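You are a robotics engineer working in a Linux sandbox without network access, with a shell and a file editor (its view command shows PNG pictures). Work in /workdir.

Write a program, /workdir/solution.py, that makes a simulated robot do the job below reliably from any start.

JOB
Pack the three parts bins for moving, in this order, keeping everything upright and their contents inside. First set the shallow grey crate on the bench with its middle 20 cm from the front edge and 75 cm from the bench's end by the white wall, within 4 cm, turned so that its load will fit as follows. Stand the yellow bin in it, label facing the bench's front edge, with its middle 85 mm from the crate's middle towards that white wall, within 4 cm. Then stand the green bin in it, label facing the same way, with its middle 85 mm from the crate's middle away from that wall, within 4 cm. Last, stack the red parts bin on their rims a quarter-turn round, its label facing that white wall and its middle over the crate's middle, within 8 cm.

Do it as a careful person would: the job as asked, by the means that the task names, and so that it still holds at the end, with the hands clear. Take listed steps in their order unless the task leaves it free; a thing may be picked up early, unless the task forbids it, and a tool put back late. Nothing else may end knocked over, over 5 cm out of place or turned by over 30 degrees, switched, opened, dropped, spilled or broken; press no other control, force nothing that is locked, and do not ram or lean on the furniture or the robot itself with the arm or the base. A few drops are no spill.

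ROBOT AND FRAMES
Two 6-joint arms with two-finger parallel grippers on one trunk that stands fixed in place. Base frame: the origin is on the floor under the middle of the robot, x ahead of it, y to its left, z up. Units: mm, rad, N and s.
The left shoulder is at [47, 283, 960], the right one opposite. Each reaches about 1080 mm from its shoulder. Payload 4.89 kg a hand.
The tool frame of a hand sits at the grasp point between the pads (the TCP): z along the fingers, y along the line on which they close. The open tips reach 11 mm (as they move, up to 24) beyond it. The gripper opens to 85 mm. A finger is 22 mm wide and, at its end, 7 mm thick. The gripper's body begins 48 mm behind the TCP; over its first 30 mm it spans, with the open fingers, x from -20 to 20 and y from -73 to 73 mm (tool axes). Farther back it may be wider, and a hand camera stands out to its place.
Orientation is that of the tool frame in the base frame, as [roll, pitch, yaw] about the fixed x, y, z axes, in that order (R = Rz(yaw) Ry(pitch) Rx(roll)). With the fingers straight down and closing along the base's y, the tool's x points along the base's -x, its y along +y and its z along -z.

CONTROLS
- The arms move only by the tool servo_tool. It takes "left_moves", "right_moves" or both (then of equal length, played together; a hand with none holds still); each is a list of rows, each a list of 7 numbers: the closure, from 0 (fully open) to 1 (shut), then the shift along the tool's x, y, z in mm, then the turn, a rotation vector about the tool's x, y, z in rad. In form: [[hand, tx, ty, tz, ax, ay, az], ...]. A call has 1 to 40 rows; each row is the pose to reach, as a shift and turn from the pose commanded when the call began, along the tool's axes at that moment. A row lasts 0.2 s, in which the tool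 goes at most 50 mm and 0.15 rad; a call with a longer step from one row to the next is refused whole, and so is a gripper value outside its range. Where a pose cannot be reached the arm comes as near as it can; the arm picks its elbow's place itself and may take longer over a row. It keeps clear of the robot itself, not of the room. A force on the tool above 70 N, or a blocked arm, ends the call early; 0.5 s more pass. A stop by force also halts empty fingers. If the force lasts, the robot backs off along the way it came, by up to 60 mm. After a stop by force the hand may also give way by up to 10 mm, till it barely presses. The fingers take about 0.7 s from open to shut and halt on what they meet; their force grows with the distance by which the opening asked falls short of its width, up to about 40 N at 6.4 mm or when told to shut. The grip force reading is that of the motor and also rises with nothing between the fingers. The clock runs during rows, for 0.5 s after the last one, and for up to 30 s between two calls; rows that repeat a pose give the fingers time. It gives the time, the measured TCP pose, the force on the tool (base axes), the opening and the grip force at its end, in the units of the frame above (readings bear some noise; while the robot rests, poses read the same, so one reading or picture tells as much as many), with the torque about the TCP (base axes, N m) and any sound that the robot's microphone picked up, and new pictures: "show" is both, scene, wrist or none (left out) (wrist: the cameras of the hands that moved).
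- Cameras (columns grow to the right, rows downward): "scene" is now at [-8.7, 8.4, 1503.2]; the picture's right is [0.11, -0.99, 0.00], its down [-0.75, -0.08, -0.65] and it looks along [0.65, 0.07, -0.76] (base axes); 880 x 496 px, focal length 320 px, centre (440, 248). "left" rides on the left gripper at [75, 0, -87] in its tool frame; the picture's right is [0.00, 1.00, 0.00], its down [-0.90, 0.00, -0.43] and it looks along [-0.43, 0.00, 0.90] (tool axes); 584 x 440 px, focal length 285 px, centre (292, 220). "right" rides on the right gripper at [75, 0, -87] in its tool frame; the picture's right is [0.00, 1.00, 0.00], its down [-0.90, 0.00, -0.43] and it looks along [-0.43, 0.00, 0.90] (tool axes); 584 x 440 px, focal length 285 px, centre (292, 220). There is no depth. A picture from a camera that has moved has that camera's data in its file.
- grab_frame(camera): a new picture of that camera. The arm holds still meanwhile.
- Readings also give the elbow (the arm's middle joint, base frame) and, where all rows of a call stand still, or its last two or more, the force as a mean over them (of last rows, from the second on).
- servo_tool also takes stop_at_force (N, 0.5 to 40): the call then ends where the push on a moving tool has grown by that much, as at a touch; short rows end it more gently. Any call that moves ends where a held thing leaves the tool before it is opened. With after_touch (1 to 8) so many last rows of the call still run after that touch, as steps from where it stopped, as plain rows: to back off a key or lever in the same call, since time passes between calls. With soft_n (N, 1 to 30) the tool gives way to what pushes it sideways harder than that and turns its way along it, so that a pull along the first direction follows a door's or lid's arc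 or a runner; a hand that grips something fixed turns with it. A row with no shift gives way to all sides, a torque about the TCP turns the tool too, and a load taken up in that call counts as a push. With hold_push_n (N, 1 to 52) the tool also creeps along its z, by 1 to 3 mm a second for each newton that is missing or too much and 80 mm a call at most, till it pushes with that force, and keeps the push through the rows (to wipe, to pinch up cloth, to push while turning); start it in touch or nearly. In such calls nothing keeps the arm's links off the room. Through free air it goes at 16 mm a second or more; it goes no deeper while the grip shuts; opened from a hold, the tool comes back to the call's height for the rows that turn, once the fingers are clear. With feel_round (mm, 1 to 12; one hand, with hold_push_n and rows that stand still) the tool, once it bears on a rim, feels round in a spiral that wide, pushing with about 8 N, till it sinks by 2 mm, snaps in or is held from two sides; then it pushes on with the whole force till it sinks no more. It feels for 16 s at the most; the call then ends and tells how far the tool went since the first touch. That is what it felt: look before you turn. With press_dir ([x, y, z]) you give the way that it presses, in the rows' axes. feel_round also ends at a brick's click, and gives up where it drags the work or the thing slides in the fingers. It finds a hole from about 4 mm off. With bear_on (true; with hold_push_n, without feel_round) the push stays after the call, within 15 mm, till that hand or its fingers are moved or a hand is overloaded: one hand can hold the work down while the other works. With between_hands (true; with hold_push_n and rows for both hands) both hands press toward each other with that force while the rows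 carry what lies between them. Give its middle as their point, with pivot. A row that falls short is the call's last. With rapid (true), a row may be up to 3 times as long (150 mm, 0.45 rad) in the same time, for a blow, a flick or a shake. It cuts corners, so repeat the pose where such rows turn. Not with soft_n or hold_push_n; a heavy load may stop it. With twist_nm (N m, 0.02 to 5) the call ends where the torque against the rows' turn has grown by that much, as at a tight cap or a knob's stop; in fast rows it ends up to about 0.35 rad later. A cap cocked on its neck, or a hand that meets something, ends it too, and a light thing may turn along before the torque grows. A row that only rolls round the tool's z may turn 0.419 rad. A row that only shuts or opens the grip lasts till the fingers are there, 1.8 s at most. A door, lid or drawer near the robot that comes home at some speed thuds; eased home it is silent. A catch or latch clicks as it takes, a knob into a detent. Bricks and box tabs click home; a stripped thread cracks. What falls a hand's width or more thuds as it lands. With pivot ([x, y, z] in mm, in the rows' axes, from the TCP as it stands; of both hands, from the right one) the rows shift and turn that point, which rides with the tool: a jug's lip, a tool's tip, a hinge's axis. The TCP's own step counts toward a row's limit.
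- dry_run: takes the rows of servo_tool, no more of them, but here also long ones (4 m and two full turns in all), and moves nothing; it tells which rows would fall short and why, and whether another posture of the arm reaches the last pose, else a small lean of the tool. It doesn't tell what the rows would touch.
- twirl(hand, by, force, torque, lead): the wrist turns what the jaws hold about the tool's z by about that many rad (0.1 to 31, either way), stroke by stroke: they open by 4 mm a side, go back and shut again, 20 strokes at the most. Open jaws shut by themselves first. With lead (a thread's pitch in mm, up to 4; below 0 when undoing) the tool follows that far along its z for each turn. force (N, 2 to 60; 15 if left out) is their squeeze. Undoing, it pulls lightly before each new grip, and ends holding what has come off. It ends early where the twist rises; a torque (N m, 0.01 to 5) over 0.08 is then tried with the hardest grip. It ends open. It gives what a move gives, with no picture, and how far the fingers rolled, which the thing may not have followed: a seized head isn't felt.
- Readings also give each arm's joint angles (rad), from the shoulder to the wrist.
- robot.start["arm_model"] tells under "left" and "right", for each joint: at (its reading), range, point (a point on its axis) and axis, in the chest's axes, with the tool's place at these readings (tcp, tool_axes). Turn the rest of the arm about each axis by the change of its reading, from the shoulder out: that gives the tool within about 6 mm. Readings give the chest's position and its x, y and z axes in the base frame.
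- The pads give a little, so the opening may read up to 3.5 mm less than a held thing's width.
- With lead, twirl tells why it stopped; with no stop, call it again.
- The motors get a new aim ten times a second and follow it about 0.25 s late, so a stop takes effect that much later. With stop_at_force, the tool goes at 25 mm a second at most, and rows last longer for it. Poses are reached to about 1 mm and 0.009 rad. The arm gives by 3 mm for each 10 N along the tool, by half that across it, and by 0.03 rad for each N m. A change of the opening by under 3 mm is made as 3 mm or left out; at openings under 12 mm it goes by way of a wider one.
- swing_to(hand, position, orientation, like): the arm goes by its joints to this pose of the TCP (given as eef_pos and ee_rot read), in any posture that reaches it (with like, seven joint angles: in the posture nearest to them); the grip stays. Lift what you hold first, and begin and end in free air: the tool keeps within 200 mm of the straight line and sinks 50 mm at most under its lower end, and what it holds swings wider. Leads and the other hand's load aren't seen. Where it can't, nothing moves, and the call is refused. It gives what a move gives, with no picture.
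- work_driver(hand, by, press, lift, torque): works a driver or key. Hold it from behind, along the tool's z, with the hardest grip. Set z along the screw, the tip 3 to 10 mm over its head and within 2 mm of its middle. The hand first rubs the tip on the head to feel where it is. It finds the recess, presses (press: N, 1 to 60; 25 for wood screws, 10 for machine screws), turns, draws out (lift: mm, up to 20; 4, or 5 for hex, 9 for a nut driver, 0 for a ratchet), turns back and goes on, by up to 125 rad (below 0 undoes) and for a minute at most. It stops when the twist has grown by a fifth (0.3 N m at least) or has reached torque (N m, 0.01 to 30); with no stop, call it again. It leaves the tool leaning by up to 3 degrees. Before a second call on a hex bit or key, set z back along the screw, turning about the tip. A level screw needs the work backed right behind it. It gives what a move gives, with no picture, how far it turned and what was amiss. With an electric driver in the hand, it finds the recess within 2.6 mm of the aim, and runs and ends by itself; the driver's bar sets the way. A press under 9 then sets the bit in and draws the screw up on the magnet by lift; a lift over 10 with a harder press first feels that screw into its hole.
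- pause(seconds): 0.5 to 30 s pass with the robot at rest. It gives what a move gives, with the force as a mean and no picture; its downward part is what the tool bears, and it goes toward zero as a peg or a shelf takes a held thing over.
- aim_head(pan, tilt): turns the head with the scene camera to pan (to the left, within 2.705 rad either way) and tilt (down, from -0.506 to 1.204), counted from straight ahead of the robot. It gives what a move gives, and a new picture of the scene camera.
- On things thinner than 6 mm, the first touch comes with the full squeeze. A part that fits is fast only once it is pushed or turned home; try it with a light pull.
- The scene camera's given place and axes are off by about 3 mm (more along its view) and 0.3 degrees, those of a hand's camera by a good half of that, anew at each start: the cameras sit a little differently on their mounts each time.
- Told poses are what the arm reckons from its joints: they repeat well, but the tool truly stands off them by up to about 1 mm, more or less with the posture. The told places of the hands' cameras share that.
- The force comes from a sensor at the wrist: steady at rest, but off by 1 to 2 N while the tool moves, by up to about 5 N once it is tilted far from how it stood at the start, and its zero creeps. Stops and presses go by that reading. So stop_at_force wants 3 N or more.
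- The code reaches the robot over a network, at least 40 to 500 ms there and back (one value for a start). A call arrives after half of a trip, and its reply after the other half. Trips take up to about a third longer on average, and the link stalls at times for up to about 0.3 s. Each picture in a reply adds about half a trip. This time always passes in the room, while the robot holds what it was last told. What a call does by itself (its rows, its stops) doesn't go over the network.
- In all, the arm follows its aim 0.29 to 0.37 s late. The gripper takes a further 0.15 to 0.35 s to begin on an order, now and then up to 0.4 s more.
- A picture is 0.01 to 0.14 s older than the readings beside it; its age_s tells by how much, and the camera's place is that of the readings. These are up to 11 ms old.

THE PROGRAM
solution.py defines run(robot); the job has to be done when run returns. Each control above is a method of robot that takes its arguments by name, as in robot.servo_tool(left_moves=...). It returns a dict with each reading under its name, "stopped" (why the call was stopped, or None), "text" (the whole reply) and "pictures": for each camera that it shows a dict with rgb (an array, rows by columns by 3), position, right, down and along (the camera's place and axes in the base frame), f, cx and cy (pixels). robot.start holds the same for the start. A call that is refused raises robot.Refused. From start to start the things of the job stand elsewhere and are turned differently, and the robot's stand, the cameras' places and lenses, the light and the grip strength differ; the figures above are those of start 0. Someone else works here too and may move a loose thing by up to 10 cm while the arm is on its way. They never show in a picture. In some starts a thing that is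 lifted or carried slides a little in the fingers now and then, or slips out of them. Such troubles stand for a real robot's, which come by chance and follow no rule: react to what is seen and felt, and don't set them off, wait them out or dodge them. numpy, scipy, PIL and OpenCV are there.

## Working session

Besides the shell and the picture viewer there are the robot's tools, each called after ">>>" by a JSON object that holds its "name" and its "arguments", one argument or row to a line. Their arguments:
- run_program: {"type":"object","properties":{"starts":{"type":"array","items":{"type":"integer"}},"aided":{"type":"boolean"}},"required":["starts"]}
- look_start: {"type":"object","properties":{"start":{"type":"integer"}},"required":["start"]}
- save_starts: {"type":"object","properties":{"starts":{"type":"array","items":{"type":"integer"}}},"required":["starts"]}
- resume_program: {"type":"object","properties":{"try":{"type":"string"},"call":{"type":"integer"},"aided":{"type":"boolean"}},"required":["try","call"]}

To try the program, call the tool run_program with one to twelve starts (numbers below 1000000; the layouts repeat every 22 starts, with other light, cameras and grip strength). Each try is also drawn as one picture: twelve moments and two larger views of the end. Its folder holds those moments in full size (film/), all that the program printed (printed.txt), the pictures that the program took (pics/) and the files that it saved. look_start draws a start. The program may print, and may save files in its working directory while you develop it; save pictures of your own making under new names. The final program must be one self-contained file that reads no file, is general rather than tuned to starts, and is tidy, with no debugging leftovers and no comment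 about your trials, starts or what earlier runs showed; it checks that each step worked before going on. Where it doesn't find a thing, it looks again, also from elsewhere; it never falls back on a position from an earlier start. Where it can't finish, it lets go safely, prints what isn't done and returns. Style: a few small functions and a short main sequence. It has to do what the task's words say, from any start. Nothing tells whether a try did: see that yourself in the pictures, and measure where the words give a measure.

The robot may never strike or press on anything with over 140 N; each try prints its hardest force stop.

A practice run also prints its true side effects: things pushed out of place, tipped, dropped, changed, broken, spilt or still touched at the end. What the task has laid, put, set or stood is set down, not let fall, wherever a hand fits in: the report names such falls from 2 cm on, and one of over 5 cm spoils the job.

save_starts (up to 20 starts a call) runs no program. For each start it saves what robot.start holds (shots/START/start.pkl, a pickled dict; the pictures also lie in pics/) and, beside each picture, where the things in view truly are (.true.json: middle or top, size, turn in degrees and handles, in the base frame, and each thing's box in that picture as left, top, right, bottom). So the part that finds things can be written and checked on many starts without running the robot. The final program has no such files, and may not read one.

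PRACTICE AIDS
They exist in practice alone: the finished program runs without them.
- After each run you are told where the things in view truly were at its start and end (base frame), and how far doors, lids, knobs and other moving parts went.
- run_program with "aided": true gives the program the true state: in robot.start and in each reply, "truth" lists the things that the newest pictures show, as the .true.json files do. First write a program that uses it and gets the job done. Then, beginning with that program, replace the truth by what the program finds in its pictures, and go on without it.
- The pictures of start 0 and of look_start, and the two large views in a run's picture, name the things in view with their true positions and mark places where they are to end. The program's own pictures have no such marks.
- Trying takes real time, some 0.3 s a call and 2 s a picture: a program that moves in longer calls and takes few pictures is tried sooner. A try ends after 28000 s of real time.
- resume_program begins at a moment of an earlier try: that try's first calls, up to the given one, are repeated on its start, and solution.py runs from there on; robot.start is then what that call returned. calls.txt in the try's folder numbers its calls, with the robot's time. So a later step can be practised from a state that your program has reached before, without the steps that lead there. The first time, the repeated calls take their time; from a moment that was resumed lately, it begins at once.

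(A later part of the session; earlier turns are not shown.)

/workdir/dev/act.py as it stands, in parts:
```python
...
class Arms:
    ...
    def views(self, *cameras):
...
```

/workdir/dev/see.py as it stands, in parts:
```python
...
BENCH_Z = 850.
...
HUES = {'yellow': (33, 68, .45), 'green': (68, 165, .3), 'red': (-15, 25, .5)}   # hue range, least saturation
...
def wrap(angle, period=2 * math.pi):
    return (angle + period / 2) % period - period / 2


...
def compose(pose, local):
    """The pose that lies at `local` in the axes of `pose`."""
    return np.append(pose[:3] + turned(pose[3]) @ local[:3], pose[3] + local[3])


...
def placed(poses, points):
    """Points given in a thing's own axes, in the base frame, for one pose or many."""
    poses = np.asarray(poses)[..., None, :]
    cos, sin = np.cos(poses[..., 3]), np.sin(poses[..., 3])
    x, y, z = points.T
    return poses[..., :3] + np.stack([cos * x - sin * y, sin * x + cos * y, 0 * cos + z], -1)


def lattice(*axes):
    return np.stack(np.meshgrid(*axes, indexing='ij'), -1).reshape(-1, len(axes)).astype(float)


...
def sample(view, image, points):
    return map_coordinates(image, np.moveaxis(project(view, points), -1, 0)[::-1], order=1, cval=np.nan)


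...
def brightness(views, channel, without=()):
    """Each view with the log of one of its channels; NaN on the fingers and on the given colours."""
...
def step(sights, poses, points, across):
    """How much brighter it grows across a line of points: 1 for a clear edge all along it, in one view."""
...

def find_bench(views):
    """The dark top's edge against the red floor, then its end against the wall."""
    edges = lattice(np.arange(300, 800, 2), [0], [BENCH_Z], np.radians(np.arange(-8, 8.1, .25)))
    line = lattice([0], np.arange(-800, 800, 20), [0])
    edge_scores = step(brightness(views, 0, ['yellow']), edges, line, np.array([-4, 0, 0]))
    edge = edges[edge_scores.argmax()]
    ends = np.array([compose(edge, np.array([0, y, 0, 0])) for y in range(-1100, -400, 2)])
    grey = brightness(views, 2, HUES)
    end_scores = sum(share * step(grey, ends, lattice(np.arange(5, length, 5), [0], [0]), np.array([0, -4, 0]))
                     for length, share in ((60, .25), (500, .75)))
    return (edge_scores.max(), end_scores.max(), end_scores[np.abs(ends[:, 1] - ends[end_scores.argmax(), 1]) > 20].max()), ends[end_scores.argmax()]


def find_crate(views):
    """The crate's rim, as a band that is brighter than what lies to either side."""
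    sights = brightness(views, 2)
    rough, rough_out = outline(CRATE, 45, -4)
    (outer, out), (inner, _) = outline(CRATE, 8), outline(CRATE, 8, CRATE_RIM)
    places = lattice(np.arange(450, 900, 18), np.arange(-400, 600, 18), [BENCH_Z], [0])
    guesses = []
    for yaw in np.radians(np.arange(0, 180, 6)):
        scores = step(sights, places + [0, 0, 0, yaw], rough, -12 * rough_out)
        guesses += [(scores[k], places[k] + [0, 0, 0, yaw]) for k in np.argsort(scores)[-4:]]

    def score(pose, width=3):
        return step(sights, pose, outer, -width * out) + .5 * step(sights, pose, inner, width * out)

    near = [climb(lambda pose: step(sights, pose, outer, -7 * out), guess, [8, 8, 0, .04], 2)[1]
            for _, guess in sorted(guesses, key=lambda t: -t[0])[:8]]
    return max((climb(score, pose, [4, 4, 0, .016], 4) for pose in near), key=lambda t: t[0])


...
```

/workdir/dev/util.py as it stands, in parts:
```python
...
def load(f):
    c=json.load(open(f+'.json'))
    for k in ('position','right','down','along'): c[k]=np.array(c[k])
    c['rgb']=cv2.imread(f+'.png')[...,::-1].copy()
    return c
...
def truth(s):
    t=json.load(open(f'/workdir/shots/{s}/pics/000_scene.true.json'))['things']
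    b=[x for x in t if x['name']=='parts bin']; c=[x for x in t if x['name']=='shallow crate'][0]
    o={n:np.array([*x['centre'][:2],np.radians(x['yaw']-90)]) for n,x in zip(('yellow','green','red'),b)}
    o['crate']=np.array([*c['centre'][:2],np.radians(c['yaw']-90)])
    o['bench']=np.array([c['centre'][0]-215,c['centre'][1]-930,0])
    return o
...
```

```bash
cd /workdir/dev && cat t_see.py && cat t_plan.py && cat util.py && cat collect.py
```

```text
import sys,time,glob,pickle
from see import *
np.set_printoptions(precision=1,suppress=True,linewidth=200)
def err(p,q,per=2*np.pi): return '[%.0f %.0f %.1f]'%(p[0]-q[0],p[1]-q[1],np.degrees(wrap(p[3]-q[3],per)))
what=sys.argv[1]
for f in sorted(glob.glob('../runs/00[56]*/data.pkl')):
    D=pickle.load(open(f,'rb'));t=D['truth'];t0=time.time(); out=f.split('start')[1][:2]
    if 'b' in what:
        for V in (D['park'][1:],D['look']):
            sc,b=find_bench(V); out+=f' bench {err(b,t["bench"])} '+'/'.join('%.2f'%x for x in sc)
    if 'c' in what:
        for V in (D['park'],D['park'][:1],D['look'][:1]):
            sc,c=find_crate(V); out+=f' crate {err(c,t["crate"],np.pi)} {sc:.2f}'
    if 'n' in what or 'p' in what:
      for n in HUES:
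        r=find_bin(D[n][:1] if 'n' in what else D['park'],n,t['bench']); sc,p=max(r,key=lambda t:t[0]); s2=max([x for x,q in r if abs(wrap(q[3]-p[3]))>.5]+[0])
        out+=f' {n} {err(p,t[n])} {sc:.0f}/{sc-s2:.0f}'
    print(out,f'{time.time()-t0:.1f}s',flush=True)
import sys,time; sys.path.insert(0,'/workdir')
from util import truth
from solution import *
for s in range(22):
    t={k:np.array([v[0],v[1],850,v[2]]) for k,v in truth(s).items()}; bench=t.pop('bench'); t0=time.time()
    goal = compose(bench, np.array([200, 750, 0, math.pi / 2])); out=f'{s}'
    try:
        cost,path,g=plan_crate(t['crate'],goal,bench,{c:t[c] for c in HUES}); out+=f" crate {cost:.0f} {g['left'][:2]} {g['right'][:2]} {np.degrees(path[-1,3]-path[0,3]):.0f}"
    except Failed as e: out+=' crate FAIL'
    t['crate']=goal; frame=goal-[0,0,0,math.pi/2]
    for colour, hand, local in (('yellow', 'right', [-8, -85, 8, math.pi]), ('green', 'left', [-8, 85, 8, math.pi]), ('red', 'right', [38, 0, 133, -math.pi / 2])):
        goal = compose(frame, np.array(local))
        try:
            cost,path,g=plan_bin([hand],t[colour],goal,{n:p for n,p in t.items() if n!=colour}); out+=f" | {colour} {cost:.0f} {g[hand][:2]} {np.degrees(path[-1,3]-path[0,3]):.0f}"
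        except Failed: out+=f' | {colour} FAIL'
        t[colour]=goal
    print(out,f'{time.time()-t0:.1f}')
import json, pickle, cv2, numpy as np
def load(f):
    c=json.load(open(f+'.json'))
    for k in ('position','right','down','along'): c[k]=np.array(c[k])
    c['rgb']=cv2.imread(f+'.png')[...,::-1].copy()
    return c
def start(s): return pickle.load(open(f'/workdir/shots/{s}/start.pkl','rb'))
def truth(s):
    t=json.load(open(f'/workdir/shots/{s}/pics/000_scene.true.json'))['things']
    b=[x for x in t if x['name']=='parts bin']; c=[x for x in t if x['name']=='shallow crate'][0]
    o={n:np.array([*x['centre'][:2],np.radians(x['yaw']-90)]) for n,x in zip(('yellow','green','red'),b)}
    o['crate']=np.array([*c['centre'][:2],np.radians(c['yaw']-90)])
    o['bench']=np.array([c['centre'][0]-215,c['centre'][1]-930,0])
    return o
def proj(c,P):
    P=np.asarray(P,float)-c['position']; d=P@c['along']
    return np.stack([c['cx']+c['f']*(P@c['right'])/d,c['cy']+c['f']*(P@c['down'])/d],-1)
def put(pose,P,z=850):
    c,s=np.cos(pose[2]),np.sin(pose[2]); P=np.asarray(P,float)
    return np.stack([pose[0]+c*P[...,0]-s*P[...,1],pose[1]+s*P[...,0]+c*P[...,1],z+P[...,2]],-1)
def overlay(see,view,ev,faces,pose,size=(300,260),k=2,at=None):
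    axes=see.turned(pose[3])
    drawn=[(see.project(view,pose[:3]+f@axes.T),v) for f,v in faces((view['position']-pose[:3])@axes)]
    c=see.paint(np.zeros(ev.shape,'f4'),drawn)
    a=view['rgb'].copy(); b=np.repeat((np.clip(ev,-1,1)*127+127)[...,None],3,-1).astype('u1')
    e=cv2.morphologyEx((c>0).astype('u1'),cv2.MORPH_GRADIENT,np.ones((2,2),'u1'))>0
    a[e]=(0,255,255); b[e]=(255,0,255)
    m=see.project(view,pose[:3]+[0,0,60]); m=np.clip(m,np.array(size)/2,np.array(ev.shape[::-1])-np.array(size)/2)
    return np.vstack([cv2.getRectSubPix(x,size,tuple(map(float,m))) for x in (a,b)])


# ---------------------------------------------------------------- dev
np.set_printoptions(precision=1, suppress=True, linewidth=200)
SEEN = []
def LOG(arms, tag, hands):
    l = arms.reading
    0 and print(f"  {l['time']:.1f} {tag}", *[f"{h[0]} {np.array(l[h+'_eef_pos'])} {np.degrees(arms.pose(h)[3]):.0f} F{l[h+'_ft_force']} M{l[h+'_moment']} w{l[h+'_gripper_width']}/{l[h+'_gripper_force']}" for h in hands], l['stopped'] or '')
def TRUTH(arms, r):
    t = [(x['name'][:5], *x['centre'], x['yaw'], x['tilt']) for x in r.get('truth', []) if x['name'] in ('parts bin', 'shallow crate')]
    new = [x for x in t if x not in SEEN]
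    SEEN.extend(new)
    if 0: print('    TRUE', arms.reading['time'], new)
def show(name, p): print('  SEEN', name, p[:3], round(np.degrees(wrap(p[3] + np.pi / 2)), 1))

PARK = {'left': np.array([380., 280, 1330, 0]), 'right': np.array([380., -280, 1330, 0])}

def over(hand, pose):
    p = np.array([pose[0], pose[1], 1250, 0])
    while spare_reach(hand, p) < 15:
        p[:3] += .02 * (SHOULDERS[hand] - p[:3])
    return p


def run(robot):
    import pickle
    arms = Arms(robot); rng = np.random.default_rng(int(robot.start['left_eef_pos'][0] * 10))
    arms.travel(PARK, 1100)
    r = robot.aim_head(pan=0, tilt=.75)
    T = r['truth']
    bins = [np.array([*x['centre'][:2], 850, np.radians(x['yaw'] - 90)]) for x in T if x['name'] == 'parts bin']
    c = [x for x in T if x['name'] == 'shallow crate'][0]
    t = dict(zip(('yellow', 'green', 'red'), bins), crate=np.array([*c['centre'][:2], 850, 0.]), bench=np.array([c['centre'][0] - 215, c['centre'][1] - 930, 850, 0.]))
    n = lambda: np.append(rng.normal(0, 8, 2), [0, 0])
    D = {'truth': t, 'park': [dict(r['pictures']['scene'], opening=None)] + arms.views('left', 'right')}
    arms.travel({'left': over('left', t['crate'] - [90, 0, 0, 0] + n()), 'right': over('right', t['bench'] + [110, 200, 0, 0] + n())}, 1100)
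    D['look'] = arms.views('left', 'right')
    arms.travel({'left': over('left', t['green'] + n()), 'right': over('right', t['yellow'] + n())}, 1100)
    D['green'] = arms.views('left'); D['yellow'] = arms.views('right')
    arms.travel({'left': PARK['left'], 'right': over('right', t['red'] + n())}, 1100)
    D['red'] = arms.views('right', 'scene')
    pickle.dump(D, open('data.pkl', 'wb'))
```

```bash
cd /workdir/dev && cat a.txt b.txt; cat > v.py <<'EOF'
import sys,glob,pickle,cv2,numpy as np
rows=[]
for s in sys.argv[1:]:
    D=pickle.load(open(glob.glob(f'../runs/00[56]_start{s}/data.pkl')[0],'rb'))
    a=D['park'][0]['rgb']; b=D['park'][2]['rgb']; 
    rows.append(np.hstack([a[:440],b]))
cv2.imwrite('../view/a.png',np.vstack(rows)[...,::-1])
EOF
python3 v.py 59 65 49
```

```text
44 bench [-6 4 0.0] 1.09/0.62/0.10 bench [-5 2 -0.3] 0.50/0.38/0.19 crate [-1 0 -0.0] 2.07 crate [1 0 0.0] 1.01 crate [-2 0 0.5] 1.04 1.9s
45 bench [-4 2 0.0] 1.07/0.35/0.08 bench [0 2 0.0] 0.53/0.43/0.29 crate [2 2 0.2] 1.79 crate [2 2 0.2] 0.94 crate [-3 2 -0.1] 1.01 1.8s
46 bench [-9 0 -0.3] 1.23/0.40/0.12 bench [-2 -2 0.0] 0.52/0.46/0.17 crate [2 -0 -0.2] 1.38 crate [9 -4 0.2] 0.95 crate [0 2 0.0] 0.97 1.8s
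47 bench [-2 6 0.0] 1.17/0.57/0.08 bench [2 2 0.0] 0.56/0.35/0.17 crate [-2 1 0.1] 1.93 crate [-3 2 0.3] 0.97 crate [4 -0 0.2] 1.02 1.9s
48 bench [-4 0 0.0] 0.87/0.20/0.07 bench [-18 2 -2.0] 0.42/0.33/0.29 crate [-0 -1 -0.1] 2.08 crate [0 -3 -0.1] 1.04 crate [0 2 0.3] 1.04 1.8s
49 bench [-4 0 0.0] 1.18/0.18/0.12 bench [0 34 0.0] 0.44/0.18/0.15 crate [-0 -2 -0.1] 2.11 crate [-2 -2 0.0] 1.06 crate [0 -2 0.1] 1.01 1.8s
50 bench [1 0 0.3] 0.81/0.39/0.15 bench [-15 2 -1.7] 0.38/0.25/0.21 crate [-2 -2 -0.1] 2.08 crate [-5 -4 0.0] 1.07 crate [0 -2 0.0] 1.06 1.8s
51 bench [-2 -2 0.0] 0.89/0.36/0.18 bench [-2 -4 0.0] 0.45/0.34/0.19 crate [2 0 0.0] 1.99 crate [4 2 -0.2] 0.98 crate [0 -2 -0.2] 1.05 1.8s
52 bench [3 4 0.3] 0.88/0.53/0.10 bench [1 2 0.3] 0.41/0.35/0.22 crate [-2 0 -0.2] 1.98 crate [-6 -1 -0.1] 1.12 crate [0 -2 -0.3] 1.10 1.8s
53 bench [-5 4 -0.3] 1.06/0.59/0.13 bench [-5 2 -0.5] 0.56/0.47/0.30 crate [2 -0 0.1] 1.32 crate [6 -1 0.2] 0.74 crate [4 1 0.0] 0.95 1.7s
54 bench [-4 4 0.0] 1.10/0.28/0.08 bench [-1 2 0.3] 0.47/0.38/0.21 crate [-4 0 0.0] 1.83 crate [-8 -2 0.1] 1.13 crate [0 2 0.0] 1.02 1.8s
55 bench [-9 -4 -0.3] 0.99/0.39/0.11 bench [-24 -1 -2.3] 0.40/0.24/0.23 crate [-2 0 0.3] 1.57 crate [1 6 -0.0] 0.97 crate [-0 -2 0.0] 1.14 1.8s
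56 bench [-9 2 -0.3] 1.09/0.30/0.08 bench [-2 346 0.0] 0.41/0.31/0.22 crate [-0 0 -0.1] 1.93 crate [0 -1 -0.3] 0.97 crate [0 4 0.5] 1.07 1.7s
57 bench [-6 4 0.0] 1.00/0.37/0.09 bench [0 0 0.0] 0.42/0.37/0.19 crate [0 2 0.0] 2.24 crate [0 4 -0.0] 1.08 crate [-2 1 0.2] 1.03 1.8s
58 bench [-4 -2 0.0] 0.96/0.68/0.17 bench [0 -2 0.0] 0.49/0.37/0.26 crate [1 -2 -0.3] 2.17 crate [2 -3 0.0] 1.04 crate [2 -4 -0.2] 1.09 1.7s
59 bench [-0 286 0.5] 0.99/0.15/0.12 bench [4 -4 0.5] 0.47/0.22/0.18 crate [-0 -2 0.2] 2.07 crate [1 -3 -0.1] 1.01 crate [-2 1 0.4] 1.02 1.8s
60 bench [-2 -2 0.0] 0.80/0.30/0.15 bench [-1 246 -1.2] 0.44/0.35/0.32 crate [0 -0 -0.1] 2.14 crate [-2 1 -0.0] 0.96 crate [3 0 -0.0] 1.02 1.8s
61 bench [-4 6 0.0] 1.09/0.29/0.13 bench [1 2 0.3] 0.42/0.43/0.18 crate [-2 0 0.3] 1.30 crate [-2 11 0.0] 0.98 crate [-3 -1 0.3] 1.01 2.0s
62 bench [-1 2 0.3] 1.10/0.25/0.14 bench [1 0 0.3] 0.53/0.39/0.16 crate [-2 0 0.1] 1.65 crate [7 1 0.0] 0.94 crate [-4 -2 0.2] 1.00 1.9s
63 bench [1 -2 0.3] 1.12/0.57/0.16 bench [0 -2 0.0] 0.43/0.37/0.20 crate [-2 -2 -0.1] 2.03 crate [-2 -4 -0.2] 1.09 crate [0 0 -0.5] 0.99 1.8s
64 bench [-6 -2 0.0] 1.19/0.29/0.07 bench [-2 310 -0.3] 0.45/0.29/0.23 crate [0 2 0.1] 1.85 crate [4 4 0.1] 1.02 crate [1 0 0.5] 1.08 1.9s
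65 bench [-2 286 0.3] 0.98/0.15/0.14 bench [-11 42 -1.5] 0.42/0.20/0.17 crate [0 -6 -0.4] 1.31 crate [4 -8 0.1] 1.03 crate [-3 0 0.5] 1.10 1.8s
44 yellow [1 -0 0.0] 19829/19829 green [-0 0 -0.1] 13350/13350 red [0 1 -0.4] 16101/890 0.4s
45 yellow [2 -0 -0.4] 16185/1070 green [-4 2 0.2] 18581/18581 red [3 0 -0.5] 15419/15419 0.3s
46 yellow [0 -4 0.0] 20225/20225 green [0 4 0.6] 17756/17756 red [0 -2 -0.3] 18496/573 0.4s
47 yellow [2 0 0.3] 19009/717 green [4 -1 0.2] 16870/16870 red [3 3 -0.1] 12907/12907 0.4s
48 yellow [2 -2 -0.0] 19014/19014 green [2 1 -0.4] 15101/697 red [2 -2 0.3] 11591/11591 0.3s
49 yellow [0 -2 -0.1] 20575/1072 green [4 -2 -0.2] 16379/16379 red [1 -1 -0.1] 16389/16389 0.3s
50 yellow [3 -1 0.2] 18887/18887 green [2 -0 0.1] 14978/792 red [2 -1 1.4] 14587/14587 0.3s
51 yellow [2 -4 0.3] 17992/17992 green [4 1 0.2] 12421/12421 red [-0 -3 -0.8] 16363/392 0.3s
52 yellow [4 2 0.3] 19443/1064 green [2 -0 -0.8] 12505/12505 red [4 3 -0.4] 16232/16232 0.3s
53 yellow [-2 -1 0.0] 21250/1113 green [3 0 1.0] 18501/536 red [0 -0 -0.0] 18114/971 0.3s
54 yellow [0 -0 -0.1] 20135/20135 green [2 1 -0.1] 18118/18118 red [0 2 0.3] 14334/14334 0.3s
55 yellow [-2 -3 -0.3] 18977/1071 green [2 -2 0.5] 12944/422 red [-3 -2 -0.6] 12433/663 0.3s
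56 yellow [-2 -2 -0.3] 20044/20044 green [2 2 0.2] 18072/18072 red [-2 -0 -0.8] 15805/506 0.3s
57 yellow [-2 0 -0.4] 20950/20950 green [3 2 -0.0] 12984/12984 red [1 1 0.9] 17230/17230 0.4s
58 yellow [-2 -0 0.3] 20194/1236 green [3 -1 0.1] 18040/18040 red [1 0 0.7] 9630/326 0.3s
59 yellow [8 -3 0.3] 14082/14082 green [0 0 0.6] 17581/17581 red [6 -0 -0.7] 9653/658 0.3s
60 yellow [-2 -2 0.8] 20428/20428 green [3 1 -0.5] 12306/1164 red [-1 -2 -0.4] 20526/1148 0.3s
61 yellow [6 1 -0.3] 16433/16433 green [-2 -2 -0.1] 18020/18020 red [5 -4 0.3] 11263/993 0.3s
62 yellow [1 -0 -0.3] 21341/1032 green [1 -2 0.3] 15502/15502 red [1 0 0.2] 18583/673 0.3s
63 yellow [1 -2 0.3] 19457/1140 green [1 0 0.1] 16606/16606 red [1 -2 -0.8] 15118/371 0.4s
64 yellow [0 -4 -0.3] 19532/19532 green [1 -2 0.6] 17372/17372 red [-1 -2 0.6] 13157/13157 0.3s
65 yellow [4 -4 0.0] 13234/13234 green [-0 0 -0.0] 16732/673 red [0 -4 0.4] 8936/712 0.4s
```

View /workdir/view/a.png

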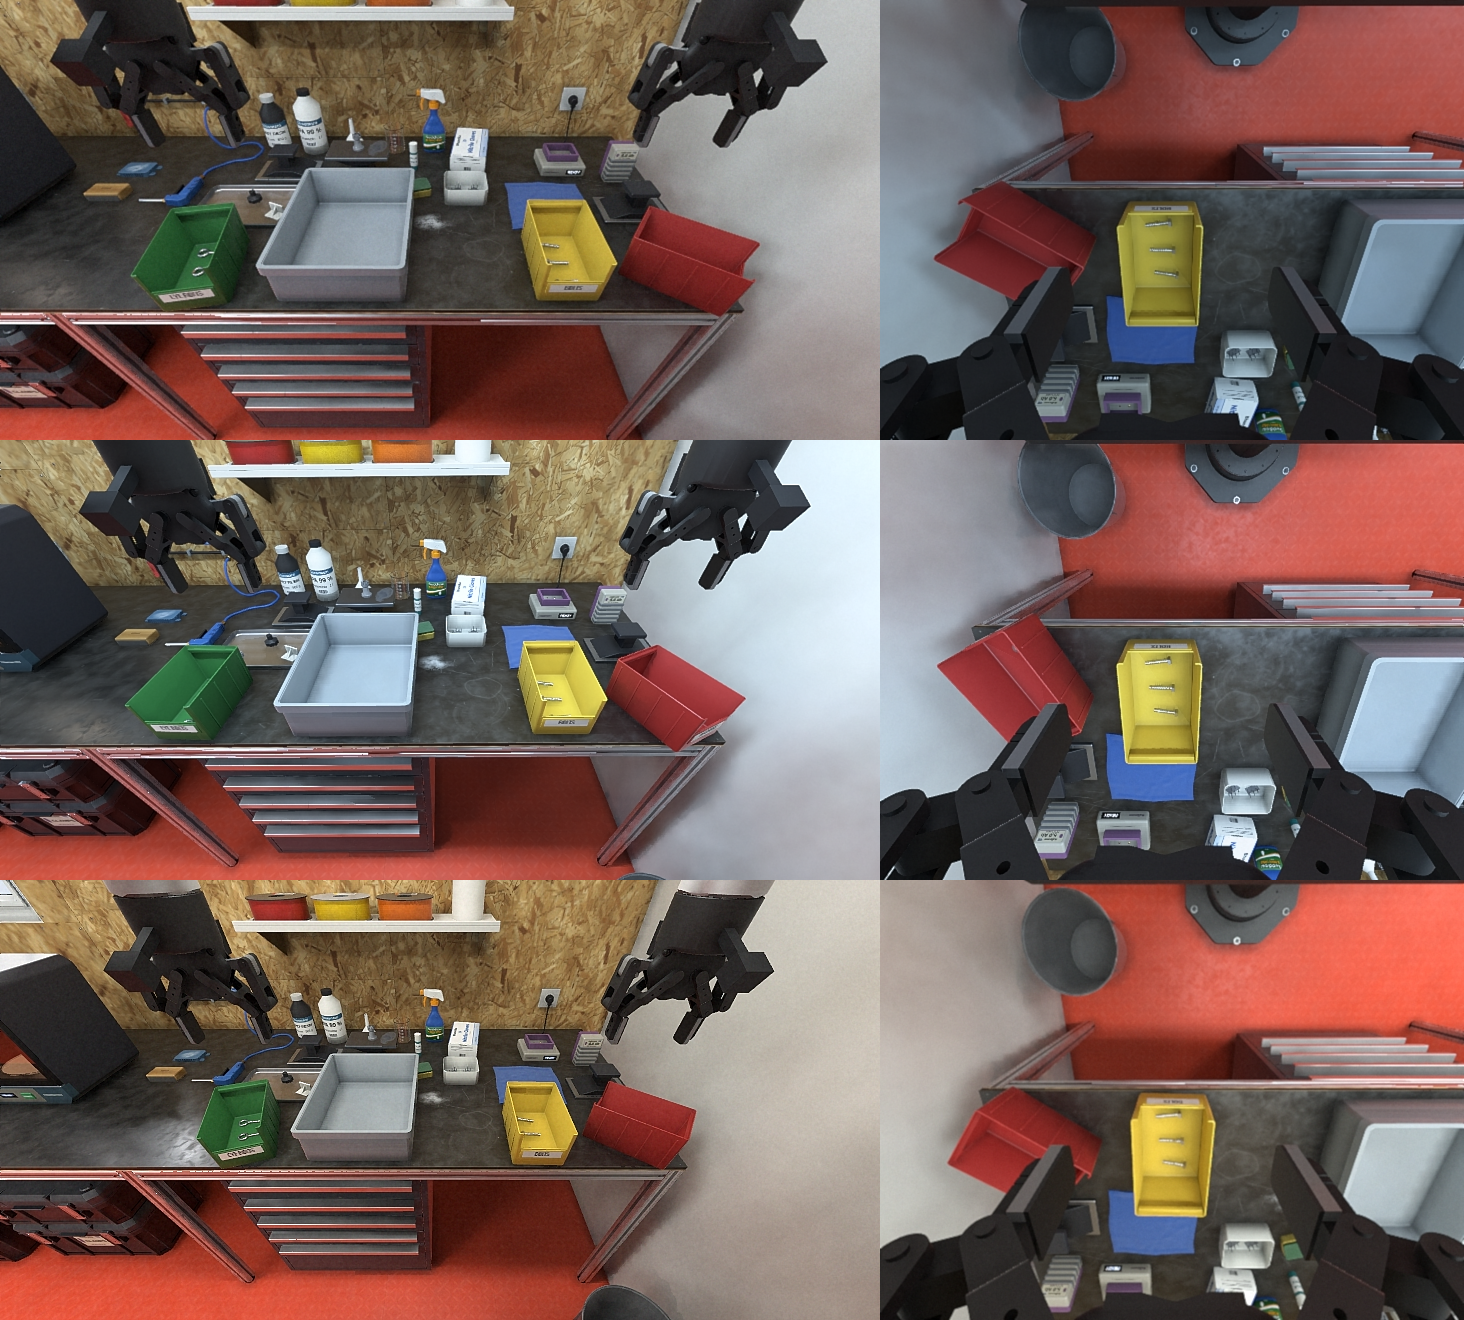

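```bash
cd /workdir/dev && cat > t_b.py <<'EOF'
import sys,time,glob,pickle
from see import *
np.set_printoptions(precision=1,suppress=True,linewidth=200)
def err(p,q,per=2*np.pi): return '[%.0f %.0f %.1f]'%(p[0]-q[0],p[1]-q[1],np.degrees(wrap(p[3]-q[3],per)))
def fb(views):
    edges = lattice(np.arange(300, 800, 2), [0], [BENCH_Z], np.radians(np.arange(-8, 8.1, .25)))
    line = lattice([0], np.arange(-800, 800, 20), [0])
    edge_scores = step(brightness(views[1:], 0, ['yellow']), edges, line, np.array([-4, 0, 0]))
    edge = edges[edge_scores.argmax()]
    ends = np.array([compose(edge, np.array([0, y, 0, 0])) for y in range(-1100, -400, 2)])
    grey = brightness(views, 2, HUES)
    out=[]
    for g in (grey, grey[:1], grey[1:]):
        end_scores = step(g, ends, lattice(np.arange(5, 650, 5), [0], [0]), np.array([0, -6, 0]))
        k=end_scores.argmax()
        out.append(((edge_scores.max(), end_scores.max(), end_scores[np.abs(ends[:, 1] - ends[k, 1]) > 25].max()), ends[k]))
    return out
for f in sorted(glob.glob('../runs/00[56]*/data.pkl')):
    D=pickle.load(open(f,'rb'));t=D['truth'];t0=time.time(); out=f.split('start')[1][:2]
    for sc,b in fb(D['park']): out+=f' bench {err(b,t["bench"])} '+'/'.join('%.2f'%x for x in sc[1:])
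    print(out)
EOF
python3 t_b.py; python3 t_see.py p
```

```text
44 bench [-6 2 0.0] 0.77/0.23 bench [-6 0 0.0] 0.37/0.12 bench [-6 2 0.0] 0.41/0.11
45 bench [-4 0 0.0] 0.44/0.21 bench [-4 0 0.0] 0.30/0.18 bench [-4 2 0.0] 0.13/0.09
46 bench [-9 -4 -0.3] 0.46/0.23 bench [-9 -8 -0.3] 0.37/0.13 bench [-9 0 -0.3] 0.19/0.12
47 bench [-2 0 0.0] 0.88/0.20 bench [-2 -4 0.0] 0.76/0.13 bench [-2 6 0.0] 0.38/0.13
48 bench [-4 0 0.0] 0.48/0.22 bench [-4 0 0.0] 0.38/0.15 bench [-4 348 0.0] 0.10/0.10
49 bench [-4 0 0.0] 0.32/0.22 bench [-4 4 0.0] 0.27/0.09 bench [-4 146 0.0] 0.14/0.11
50 bench [1 0 0.3] 0.60/0.31 bench [1 0 0.3] 0.39/0.15 bench [1 0 0.3] 0.21/0.16
51 bench [-2 2 0.0] 0.55/0.36 bench [-2 4 0.0] 0.40/0.16 bench [-2 210 0.0] 0.22/0.18
52 bench [3 2 0.3] 0.68/0.20 bench [3 2 0.3] 0.36/0.17 bench [3 2 0.3] 0.31/0.09
53 bench [-5 0 -0.3] 0.44/0.24 bench [-5 -10 -0.3] 0.27/0.18 bench [-5 4 -0.3] 0.38/0.10
54 bench [-4 2 0.0] 0.43/0.24 bench [-4 2 0.0] 0.36/0.18 bench [-4 -8 0.0] 0.11/0.06
55 bench [-9 0 -0.3] 0.54/0.26 bench [-9 4 -0.3] 0.39/0.12 bench [-9 -8 -0.3] 0.19/0.17
56 bench [-9 4 -0.3] 0.46/0.22 bench [-9 4 -0.3] 0.37/0.17 bench [-9 0 -0.3] 0.09/0.09
57 bench [-6 6 0.0] 0.51/0.27 bench [-6 6 0.0] 0.37/0.11 bench [-6 216 0.0] 0.17/0.15
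58 bench [-4 -6 0.0] 1.21/0.27 bench [-4 -6 0.0] 0.77/0.11 bench [-4 -2 0.0] 0.47/0.18
59 bench [2 4 0.5] 0.27/0.22 bench [2 4 0.5] 0.27/0.11 bench [-0 284 0.5] 0.17/0.11
60 bench [-2 0 0.0] 0.46/0.23 bench [-2 0 0.0] 0.35/0.12 bench [-2 210 0.0] 0.18/0.12
61 bench [-4 10 0.0] 0.43/0.30 bench [-4 12 0.0] 0.38/0.16 bench [-4 288 0.0] 0.16/0.16
62 bench [-1 -2 0.3] 0.38/0.22 bench [-1 -2 0.3] 0.31/0.16 bench [-2 218 0.3] 0.13/0.11
63 bench [1 -4 0.3] 0.79/0.30 bench [1 -4 0.3] 0.43/0.13 bench [1 -6 0.3] 0.37/0.17
64 bench [-6 2 0.0] 0.34/0.21 bench [-6 2 0.0] 0.26/0.19 bench [-6 348 0.0] 0.09/0.09
65 bench [-1 -16 0.3] 0.29/0.18 bench [-1 -16 0.3] 0.26/0.11 bench [-2 284 0.3] 0.19/0.15
44 yellow [-1 -0 0.0] 22055/2782 green [2 0 0.2] 11533/2257 red [2 2 -1.3] 10923/1253 0.9s
45 yellow [3 -0 -0.6] 19081/2381 green [2 10 0.1] 6226/203 red [8 -0 -0.2] 7912/699 0.8s
46 yellow [-1 -1 0.3] 23451/2730 green [6 0 0.9] 16642/2629 red [8 -6 0.9] 13111/909 0.8s
47 yellow [2 -0 -0.6] 24643/3685 green [1 2 1.6] 17026/565 red [2 -1 -1.0] 12111/2214 0.8s
48 yellow [2 -2 -0.3] 19814/2494 green [5 -1 -0.7] 8568/1074 red [9 -1 -0.3] 13120/1770 0.9s
49 yellow [2 0 1.0] 21088/2633 green [4 -2 0.3] 8270/1712 red [3 0 1.0] 12021/444 0.8s
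50 yellow [0 -2 0.0] 25151/3222 green [2 -3 -0.5] 18184/3532 red [2 -1 -1.0] 15694/3377 0.8s
51 yellow [-0 -3 0.6] 22439/2739 green [4 4 1.1] 15786/2489 red [3 -3 -0.3] 15333/2026 0.8s
52 yellow [3 1 0.3] 19643/2158 green [0 2 0.1] 16537/257 red [4 4 -1.9] 16134/16134 0.8s
53 yellow [-1 -2 0.0] 18767/2001 green [8 6 -1.0] 8225/717 red [-0 -0 -0.9] 9384/1192 0.8s
54 yellow [-0 0 -0.4] 22129/3918 green [-2 2 1.0] 15931/1764 red [6 3 -0.8] 16302/1790 0.9s
55 yellow [-2 -2 -0.0] 25296/3333 green [4 -3 -0.0] 16585/1575 red [-1 -2 -2.3] 17602/233 0.9s
56 yellow [-1 -2 -0.3] 17676/3386 green [1 6 0.5] 12288/665 red [-2 0 0.3] 9378/873 0.8s
57 yellow [0 2 -0.4] 24712/2778 green [8 8 0.8] 12538/3119 red [0 2 -0.8] 14614/1111 0.9s
58 yellow [-1 -2 0.0] 23536/2951 green [8 0 1.5] 14869/3323 red [14 -2 -1.0] 13230/1147 0.8s
59 yellow [4 -1 0.0] 23167/3303 green [4 -0 0.9] 13630/1250 red [8 3 -1.3] 16102/634 0.9s
60 yellow [3 -2 0.0] 20045/1961 green [3 4 -0.8] 20858/568 red [-2 -2 -1.9] 12276/1321 0.8s
61 yellow [0 2 0.0] 23062/3274 green [-2 6 -1.2] 15646/175 red [2 4 -0.3] 11765/3811 0.8s
62 yellow [1 0 0.3] 23940/3091 green [3 2 2.0] 12098/1126 red [6 2 1.5] 16382/2284 0.9s
63 yellow [0 -3 -0.6] 24445/3613 green [4 -5 1.8] 20029/20029 red [2 -3 0.3] 11076/1195 0.9s
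64 yellow [0 0 0.0] 19589/2484 green [8 3 0.3] 13059/1288 red [11 3 -2.2] 11324/48 0.9s
65 yellow [2 -4 0.3] 21250/2688 green [2 -2 -0.8] 15291/689 red [4 -6 -0.5] 14492/548 0.9s
```

```bash
cd /workdir/dev && python3 - <<'EOF'
from util import truth
import numpy as np
for s in range(22):
    t=truth(s); b=t['bench']
    print(s,'edge',b[0],'end',b[1],*[f"{n[0]}({t[n][0]:.0f},{t[n][1]:.0f},{np.degrees((t[n][2]+np.pi)%(2*np.pi)-np.pi):.0f})" for n in ('yellow','green','red','crate')])
EOF
```

```text
0 edge 500.0 end -700.0 y(640,-300,-180) g(604,581,-118) r(643,-504,-171) c(715,230,-180)
1 edge 550.0 end -750.0 y(665,-330,17) g(693,439,1) r(712,-609,-109) c(765,180,-180)
2 edge 550.0 end -700.0 y(690,-300,-180) g(680,679,-166) r(711,-519,78) c(765,230,-180)
3 edge 500.0 end -700.0 y(640,-300,-180) g(617,604,-30) r(637,-476,-173) c(715,230,-180)
4 edge 500.0 end -750.0 y(640,-350,-180) g(683,472,-93) r(608,-607,-10) c(715,180,-180)
5 edge 550.0 end -700.0 y(671,-281,179) g(671,575,-162) r(663,-576,52) c(765,230,-180)
6 edge 450.0 end -700.0 y(590,-300,-180) g(625,666,-101) r(548,-569,-30) c(665,230,-180)
7 edge 450.0 end -700.0 y(590,-300,-180) g(566,624,-157) r(540,-547,-84) c(665,230,-180)
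8 edge 450.0 end -750.0 y(590,-350,-180) g(567,579,147) r(548,-575,-132) c(665,180,-180)
9 edge 550.0 end -750.0 y(690,-350,-180) g(710,498,79) r(677,-562,176) c(765,180,-180)
10 edge 500.0 end -750.0 y(606,-350,144) g(587,488,-177) r(618,-576,-2) c(715,180,-180)
11 edge 500.0 end -700.0 y(640,-300,-180) g(632,568,-92) r(610,-541,-135) c(715,230,-180)
12 edge 550.0 end -750.0 y(664,-341,-18) g(646,580,164) r(639,-603,-76) c(765,180,-180)
13 edge 550.0 end -700.0 y(662,-288,179) g(651,614,31) r(672,-522,-156) c(765,230,-180)
14 edge 450.0 end -700.0 y(590,-300,-180) g(548,668,30) r(542,-483,3) c(665,230,-180)
15 edge 500.0 end -700.0 y(640,-300,-180) g(616,576,-170) r(602,-581,-126) c(715,230,-180)
16 edge 450.0 end -650.0 y(559,-303,4) g(563,693,-25) r(618,-521,-177) c(665,280,-180)
17 edge 500.0 end -700.0 y(640,-300,-180) g(618,560,150) r(595,-588,-49) c(715,230,-180)
18 edge 500.0 end -700.0 y(640,-300,-180) g(641,538,-176) r(636,-573,85) c(715,230,-180)
19 edge 500.0 end -700.0 y(640,-300,-180) g(617,687,-23) r(632,-521,-76) c(715,230,-180)
20 edge 550.0 end -750.0 y(690,-350,-180) g(683,625,-72) r(662,-611,26) c(765,180,-180)
21 edge 500.0 end -700.0 y(640,-300,-180) g(628,643,178) r(600,-573,-154) c(715,230,-180)
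```

```bash
cd /workdir/dev && python3 - <<'EOF'
import re
s=open('see.py').read()
a=s.index('def find_bench(views):'); b=s.index('def find_crate(views):')
s=s[:a]+'''def find_edge(views):
    """The bench's front edge, where the dark top meets the red floor; None if that isn't seen."""
    edges = lattice(np.arange(300, 800, 2), [0], [BENCH_Z], np.radians(np.arange(-8, 8.1, .25)))
    line = lattice([0], np.arange(-800, 800, 20), [0])
    scores = step(brightness(views, 0, ['yellow']), edges, line, np.array([-4, 0, 0]))
    NOTE('edge', scores.max())
    return edges[scores.argmax()] if scores.max() > .4 else None


def find_corner(views, edge):
    """The bench's corner, where the dark top ends against a plain wall; None if that isn't seen."""
    corners = np.array([compose(edge, np.array([0, y, 0, 0])) for y in range(-1100, -400, 2)])
    sights, line = brightness(views, 2, HUES), lattice(np.arange(5, 650, 5), [0], [0])
    scores = step(sights, corners, line, np.array([0, -6, 0]))
    beyond = placed(corners, lattice(np.arange(5, 650, 15), np.arange(-120, -19, 10), [0]))
    for view, light in sights:
        rough = np.hypot(*np.gradient(light)) > .06
        scores -= np.nan_to_num(sample(view, rough.astype(float), beyond)).mean(-1)
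    rival = scores[np.abs(corners[:, 1] - corners[scores.argmax(), 1]) > 30].max()
    NOTE('corner', scores.max(), rival)
    return corners[scores.argmax()] if scores.max() > rival + .1 else None


'''+s[b:]
open('see.py','w').write(s)
EOF
cat > t_b.py <<'EOF'
import sys,time,glob,pickle
import see
from see import *
np.set_printoptions(precision=1,suppress=True,linewidth=200)
see.NOTE=lambda n,*v: print(n,*['%.2f'%x for x in v],end=' ')
def err(p,q,per=2*np.pi): return None if p is None else '[%.0f %.0f %.1f]'%(p[0]-q[0],p[1]-q[1],np.degrees(wrap(p[3]-q[3],per)))
for f in sorted(glob.glob('../runs/00[56]*/data.pkl')):
    D=pickle.load(open(f,'rb'));t=D['truth'];t0=time.time(); print(f.split('start')[1][:2],end=' ')
    e=find_edge(D['park'][1:])
    print(err(find_corner(D['park'],e),t['bench']),end=' ')
    print(err(find_corner(D['park']+D['look'][1:],e),t['bench']),'%.1f'%(time.time()-t0))
EOF
python3 t_b.py
```

```text
44 edge 1.09 corner 0.75 0.10 [-6 0 0.0] corner 1.11 0.32 [-6 0 0.0] 0.5
45 edge 1.07 corner 0.35 0.11 [-4 0 0.0] corner 0.65 0.18 [-4 -2 0.0] 0.4
46 edge 1.23 corner 0.44 0.14 [-9 -4 -0.3] corner 0.81 0.27 [-9 -4 -0.3] 0.4
47 edge 1.17 corner 0.86 0.19 [-2 0 0.0] corner 1.13 0.30 [-2 -2 0.0] 0.4
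48 edge 0.87 corner 0.40 0.08 [-4 0 0.0] corner 0.75 0.19 [-4 -2 0.0] 0.4
49 edge 1.18 corner 0.28 0.09 [-4 0 0.0] corner 0.51 0.15 [-4 -2 0.0] 0.4
50 edge 0.81 corner 0.57 0.09 [1 0 0.3] corner 0.90 0.21 [1 0 0.3] 0.4
51 edge 0.89 corner 0.47 0.09 [-2 2 0.0] corner 0.74 0.28 [-2 0 0.0] 0.4
52 edge 0.88 corner 0.63 0.08 [3 2 0.3] corner 0.94 0.30 [3 0 0.3] 0.4
53 edge 1.06 corner 0.37 0.23 [-5 0 -0.3] corner 0.67 0.33 [-5 0 -0.3] 0.4
54 edge 1.10 corner 0.40 0.24 [-4 2 0.0] corner 0.69 0.33 [-4 2 0.0] 0.5
55 edge 0.99 corner 0.50 0.08 [-9 0 -0.3] corner 0.79 0.24 [-9 0 -0.3] 0.4
56 edge 1.09 corner 0.35 0.11 [-9 4 -0.3] corner 0.57 0.25 [-9 4 -0.3] 0.4
57 edge 1.00 corner 0.48 0.09 [-6 6 0.0] corner 0.76 0.32 [-6 6 0.0] 0.4
58 edge 0.96 corner 1.20 0.15 [-4 -6 0.0] corner 1.51 0.26 [-4 -6 0.0] 0.4
59 edge 0.99 corner 0.21 0.11 [2 0 0.5] corner 0.38 0.18 [2 -2 0.5] 0.5
60 edge 0.80 corner 0.41 0.14 [-2 -2 0.0] corner 0.76 0.22 [-2 -4 0.0] 0.4
61 edge 1.09 corner 0.36 0.12 [-4 10 0.0] corner 0.54 0.24 [-4 6 0.0] 0.4
62 edge 1.10 corner 0.33 0.09 [-1 -2 0.3] corner 0.63 0.19 [-1 -2 0.3] 0.4
63 edge 1.12 corner 0.74 0.13 [1 -4 0.3] corner 1.06 0.26 [1 -4 0.3] 0.4
64 edge 1.19 corner 0.26 0.10 [-6 2 0.0] corner 0.49 0.18 [-6 0 0.0] 0.5
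65 edge 0.98 corner 0.22 0.08 [-1 -16 0.3] corner 0.37 0.15 [-1 -16 0.3] 0.4
```

```bash
cd /workdir/runs/004_start0 && ls . pics | head -30; df -h /workdir | tail -1; du -sh .; nproc; head -c 1500 printed.txt; python3 -c "
import json;d=json.load(open('pics/'+sorted(__import__('os').listdir('pics'))[10]));print(d)" 2>/dev/null | cut -c1-600; head -12 calls.txt
```

```text
.:
calls.txt
film
film.png
pics
printed.txt
solution.py

pics:
000_left.json
000_left.png
000_right.json
000_right.png
000_scene.json
000_scene.png
002_scene.json
002_scene.png
003_scene.json
003_scene.png
004_left.json
004_left.png
005_right.json
005_right.png
008_left.json
008_left.png
009_right.json
009_right.png
013_scene.json
013_scene.png
014_left.json
/dev/vda        252G  2.1G   80G   3% /
37M	.
2
  2.4 move l [ 380.   280.3 1329.9] -0 F[0.1, -0.7, -0.3] M[0.1, 0.01, 0.04] w85.2/0.0 r [ 379.2 -279.4 1330.2] 0 F[0.0, 0.5, 0.4] M[-0.09, 0.03, 0.0] w85.2/0.1 
    TRUE 2.4 [('shall', 715.0, 230.0, 911.0, -90.0, 0), ('parts', 640.0, -300.0, 912.0, -90.0, 0), ('parts', 604.0, 581.0, 912.0, -28.0, 0), ('parts', 643.0, -504.0, 912.0, -81.0, 0)]
  SEEN bench [ 494. -702.  850.] 90.0
  SEEN crate [714. 232. 850.] 89.8
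  SEEN yellow [ 639.5 -300.   850. ] -90.0
  SEEN green [607. 585. 850.] -28.1
  SEEN red [ 642.  -503.5  850. ] -81.0
  10.7 move l [ 624.1  232.1 1249.8] -0 F[-0.3, 0.1, -0.3] M[-0.04, -0.05, 0.02] w85.2/0.2 r [ 604.6 -452.8 1249.9] -0 F[-0.1, 0.3, 0.6] M[-0.05, -0.02, 0.0] w85.2/0.1 
  SEEN bench [ 499. -696.  850.] 89.0
  SEEN crate [714. 231. 850.] 90.0
PLAN crate 32.56819012715984 {'left': array([196.5, 105. , 107. ,   4.7]), 'right': array([-196.5, -105. ,  107. ,    4.7])} 89.00000000000001
  16.9 move l [ 909.9  336.9 1017.3] -90 F[-0.3, 0.1, 0.0] M[-0.02, -0.03, 0.01] w85.2/0.0 r [ 516.8  125.6 1017.2] -90 F[-0.1, -0.3, 0.8] M[0.04, -0.01, 0.0] w85.2/0.0 
  19.1 jaws l [ 909.9  336.8 1017.5] -90 F[-0.4, 0.1, -0.1] M[-0.02, -0.04, 0.02] w31.6/0.1 r [ 517.5  125.7 1017.4] -90 F[0.3, -0.3, 0.5] M[0.05, 0.05, 0.01] w31.9/0.0 
  23.6 move l [910.4 335.7 956.7] -90 F[-0.1, 0.0, 0.4] M[0.0, 0.01, 0.05] w31.6/0.2 r [517.5 125.7 956.5] -90 F[-0.2, -0.7, 0.6] M[0.09, -0.01, 0.01] w31.9/0.1 
  25.3 jaws l [910.5 336.1 956.9] -90 F[1.7, 0.4, -0.1] M[-0.1, 0.2, 0.07] {'position': [305.4, 280.6, 1417.4], 'right': [0.0008, 1.0, -0.0003], 'down': [0.9027, -0.0006, 0.4304], 'along': [0.4304, -0.0005, -0.9027], 'f': 285.2, 'cx': 292.0, 'cy': 220.0, 'age_s': 0.024}
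1 2.4 s servo_tool
2 3.8 s aim_head
3 4.2 s grab_frame
4 4.5 s grab_frame
5 5.1 s grab_frame
6 10.7 s servo_tool
7 11.0 s grab_frame
8 11.4 s grab_frame
9 16.9 s servo_tool
10 19.1 s servo_tool
11 19.3 s grab_frame
12 19.7 s grab_frame
```

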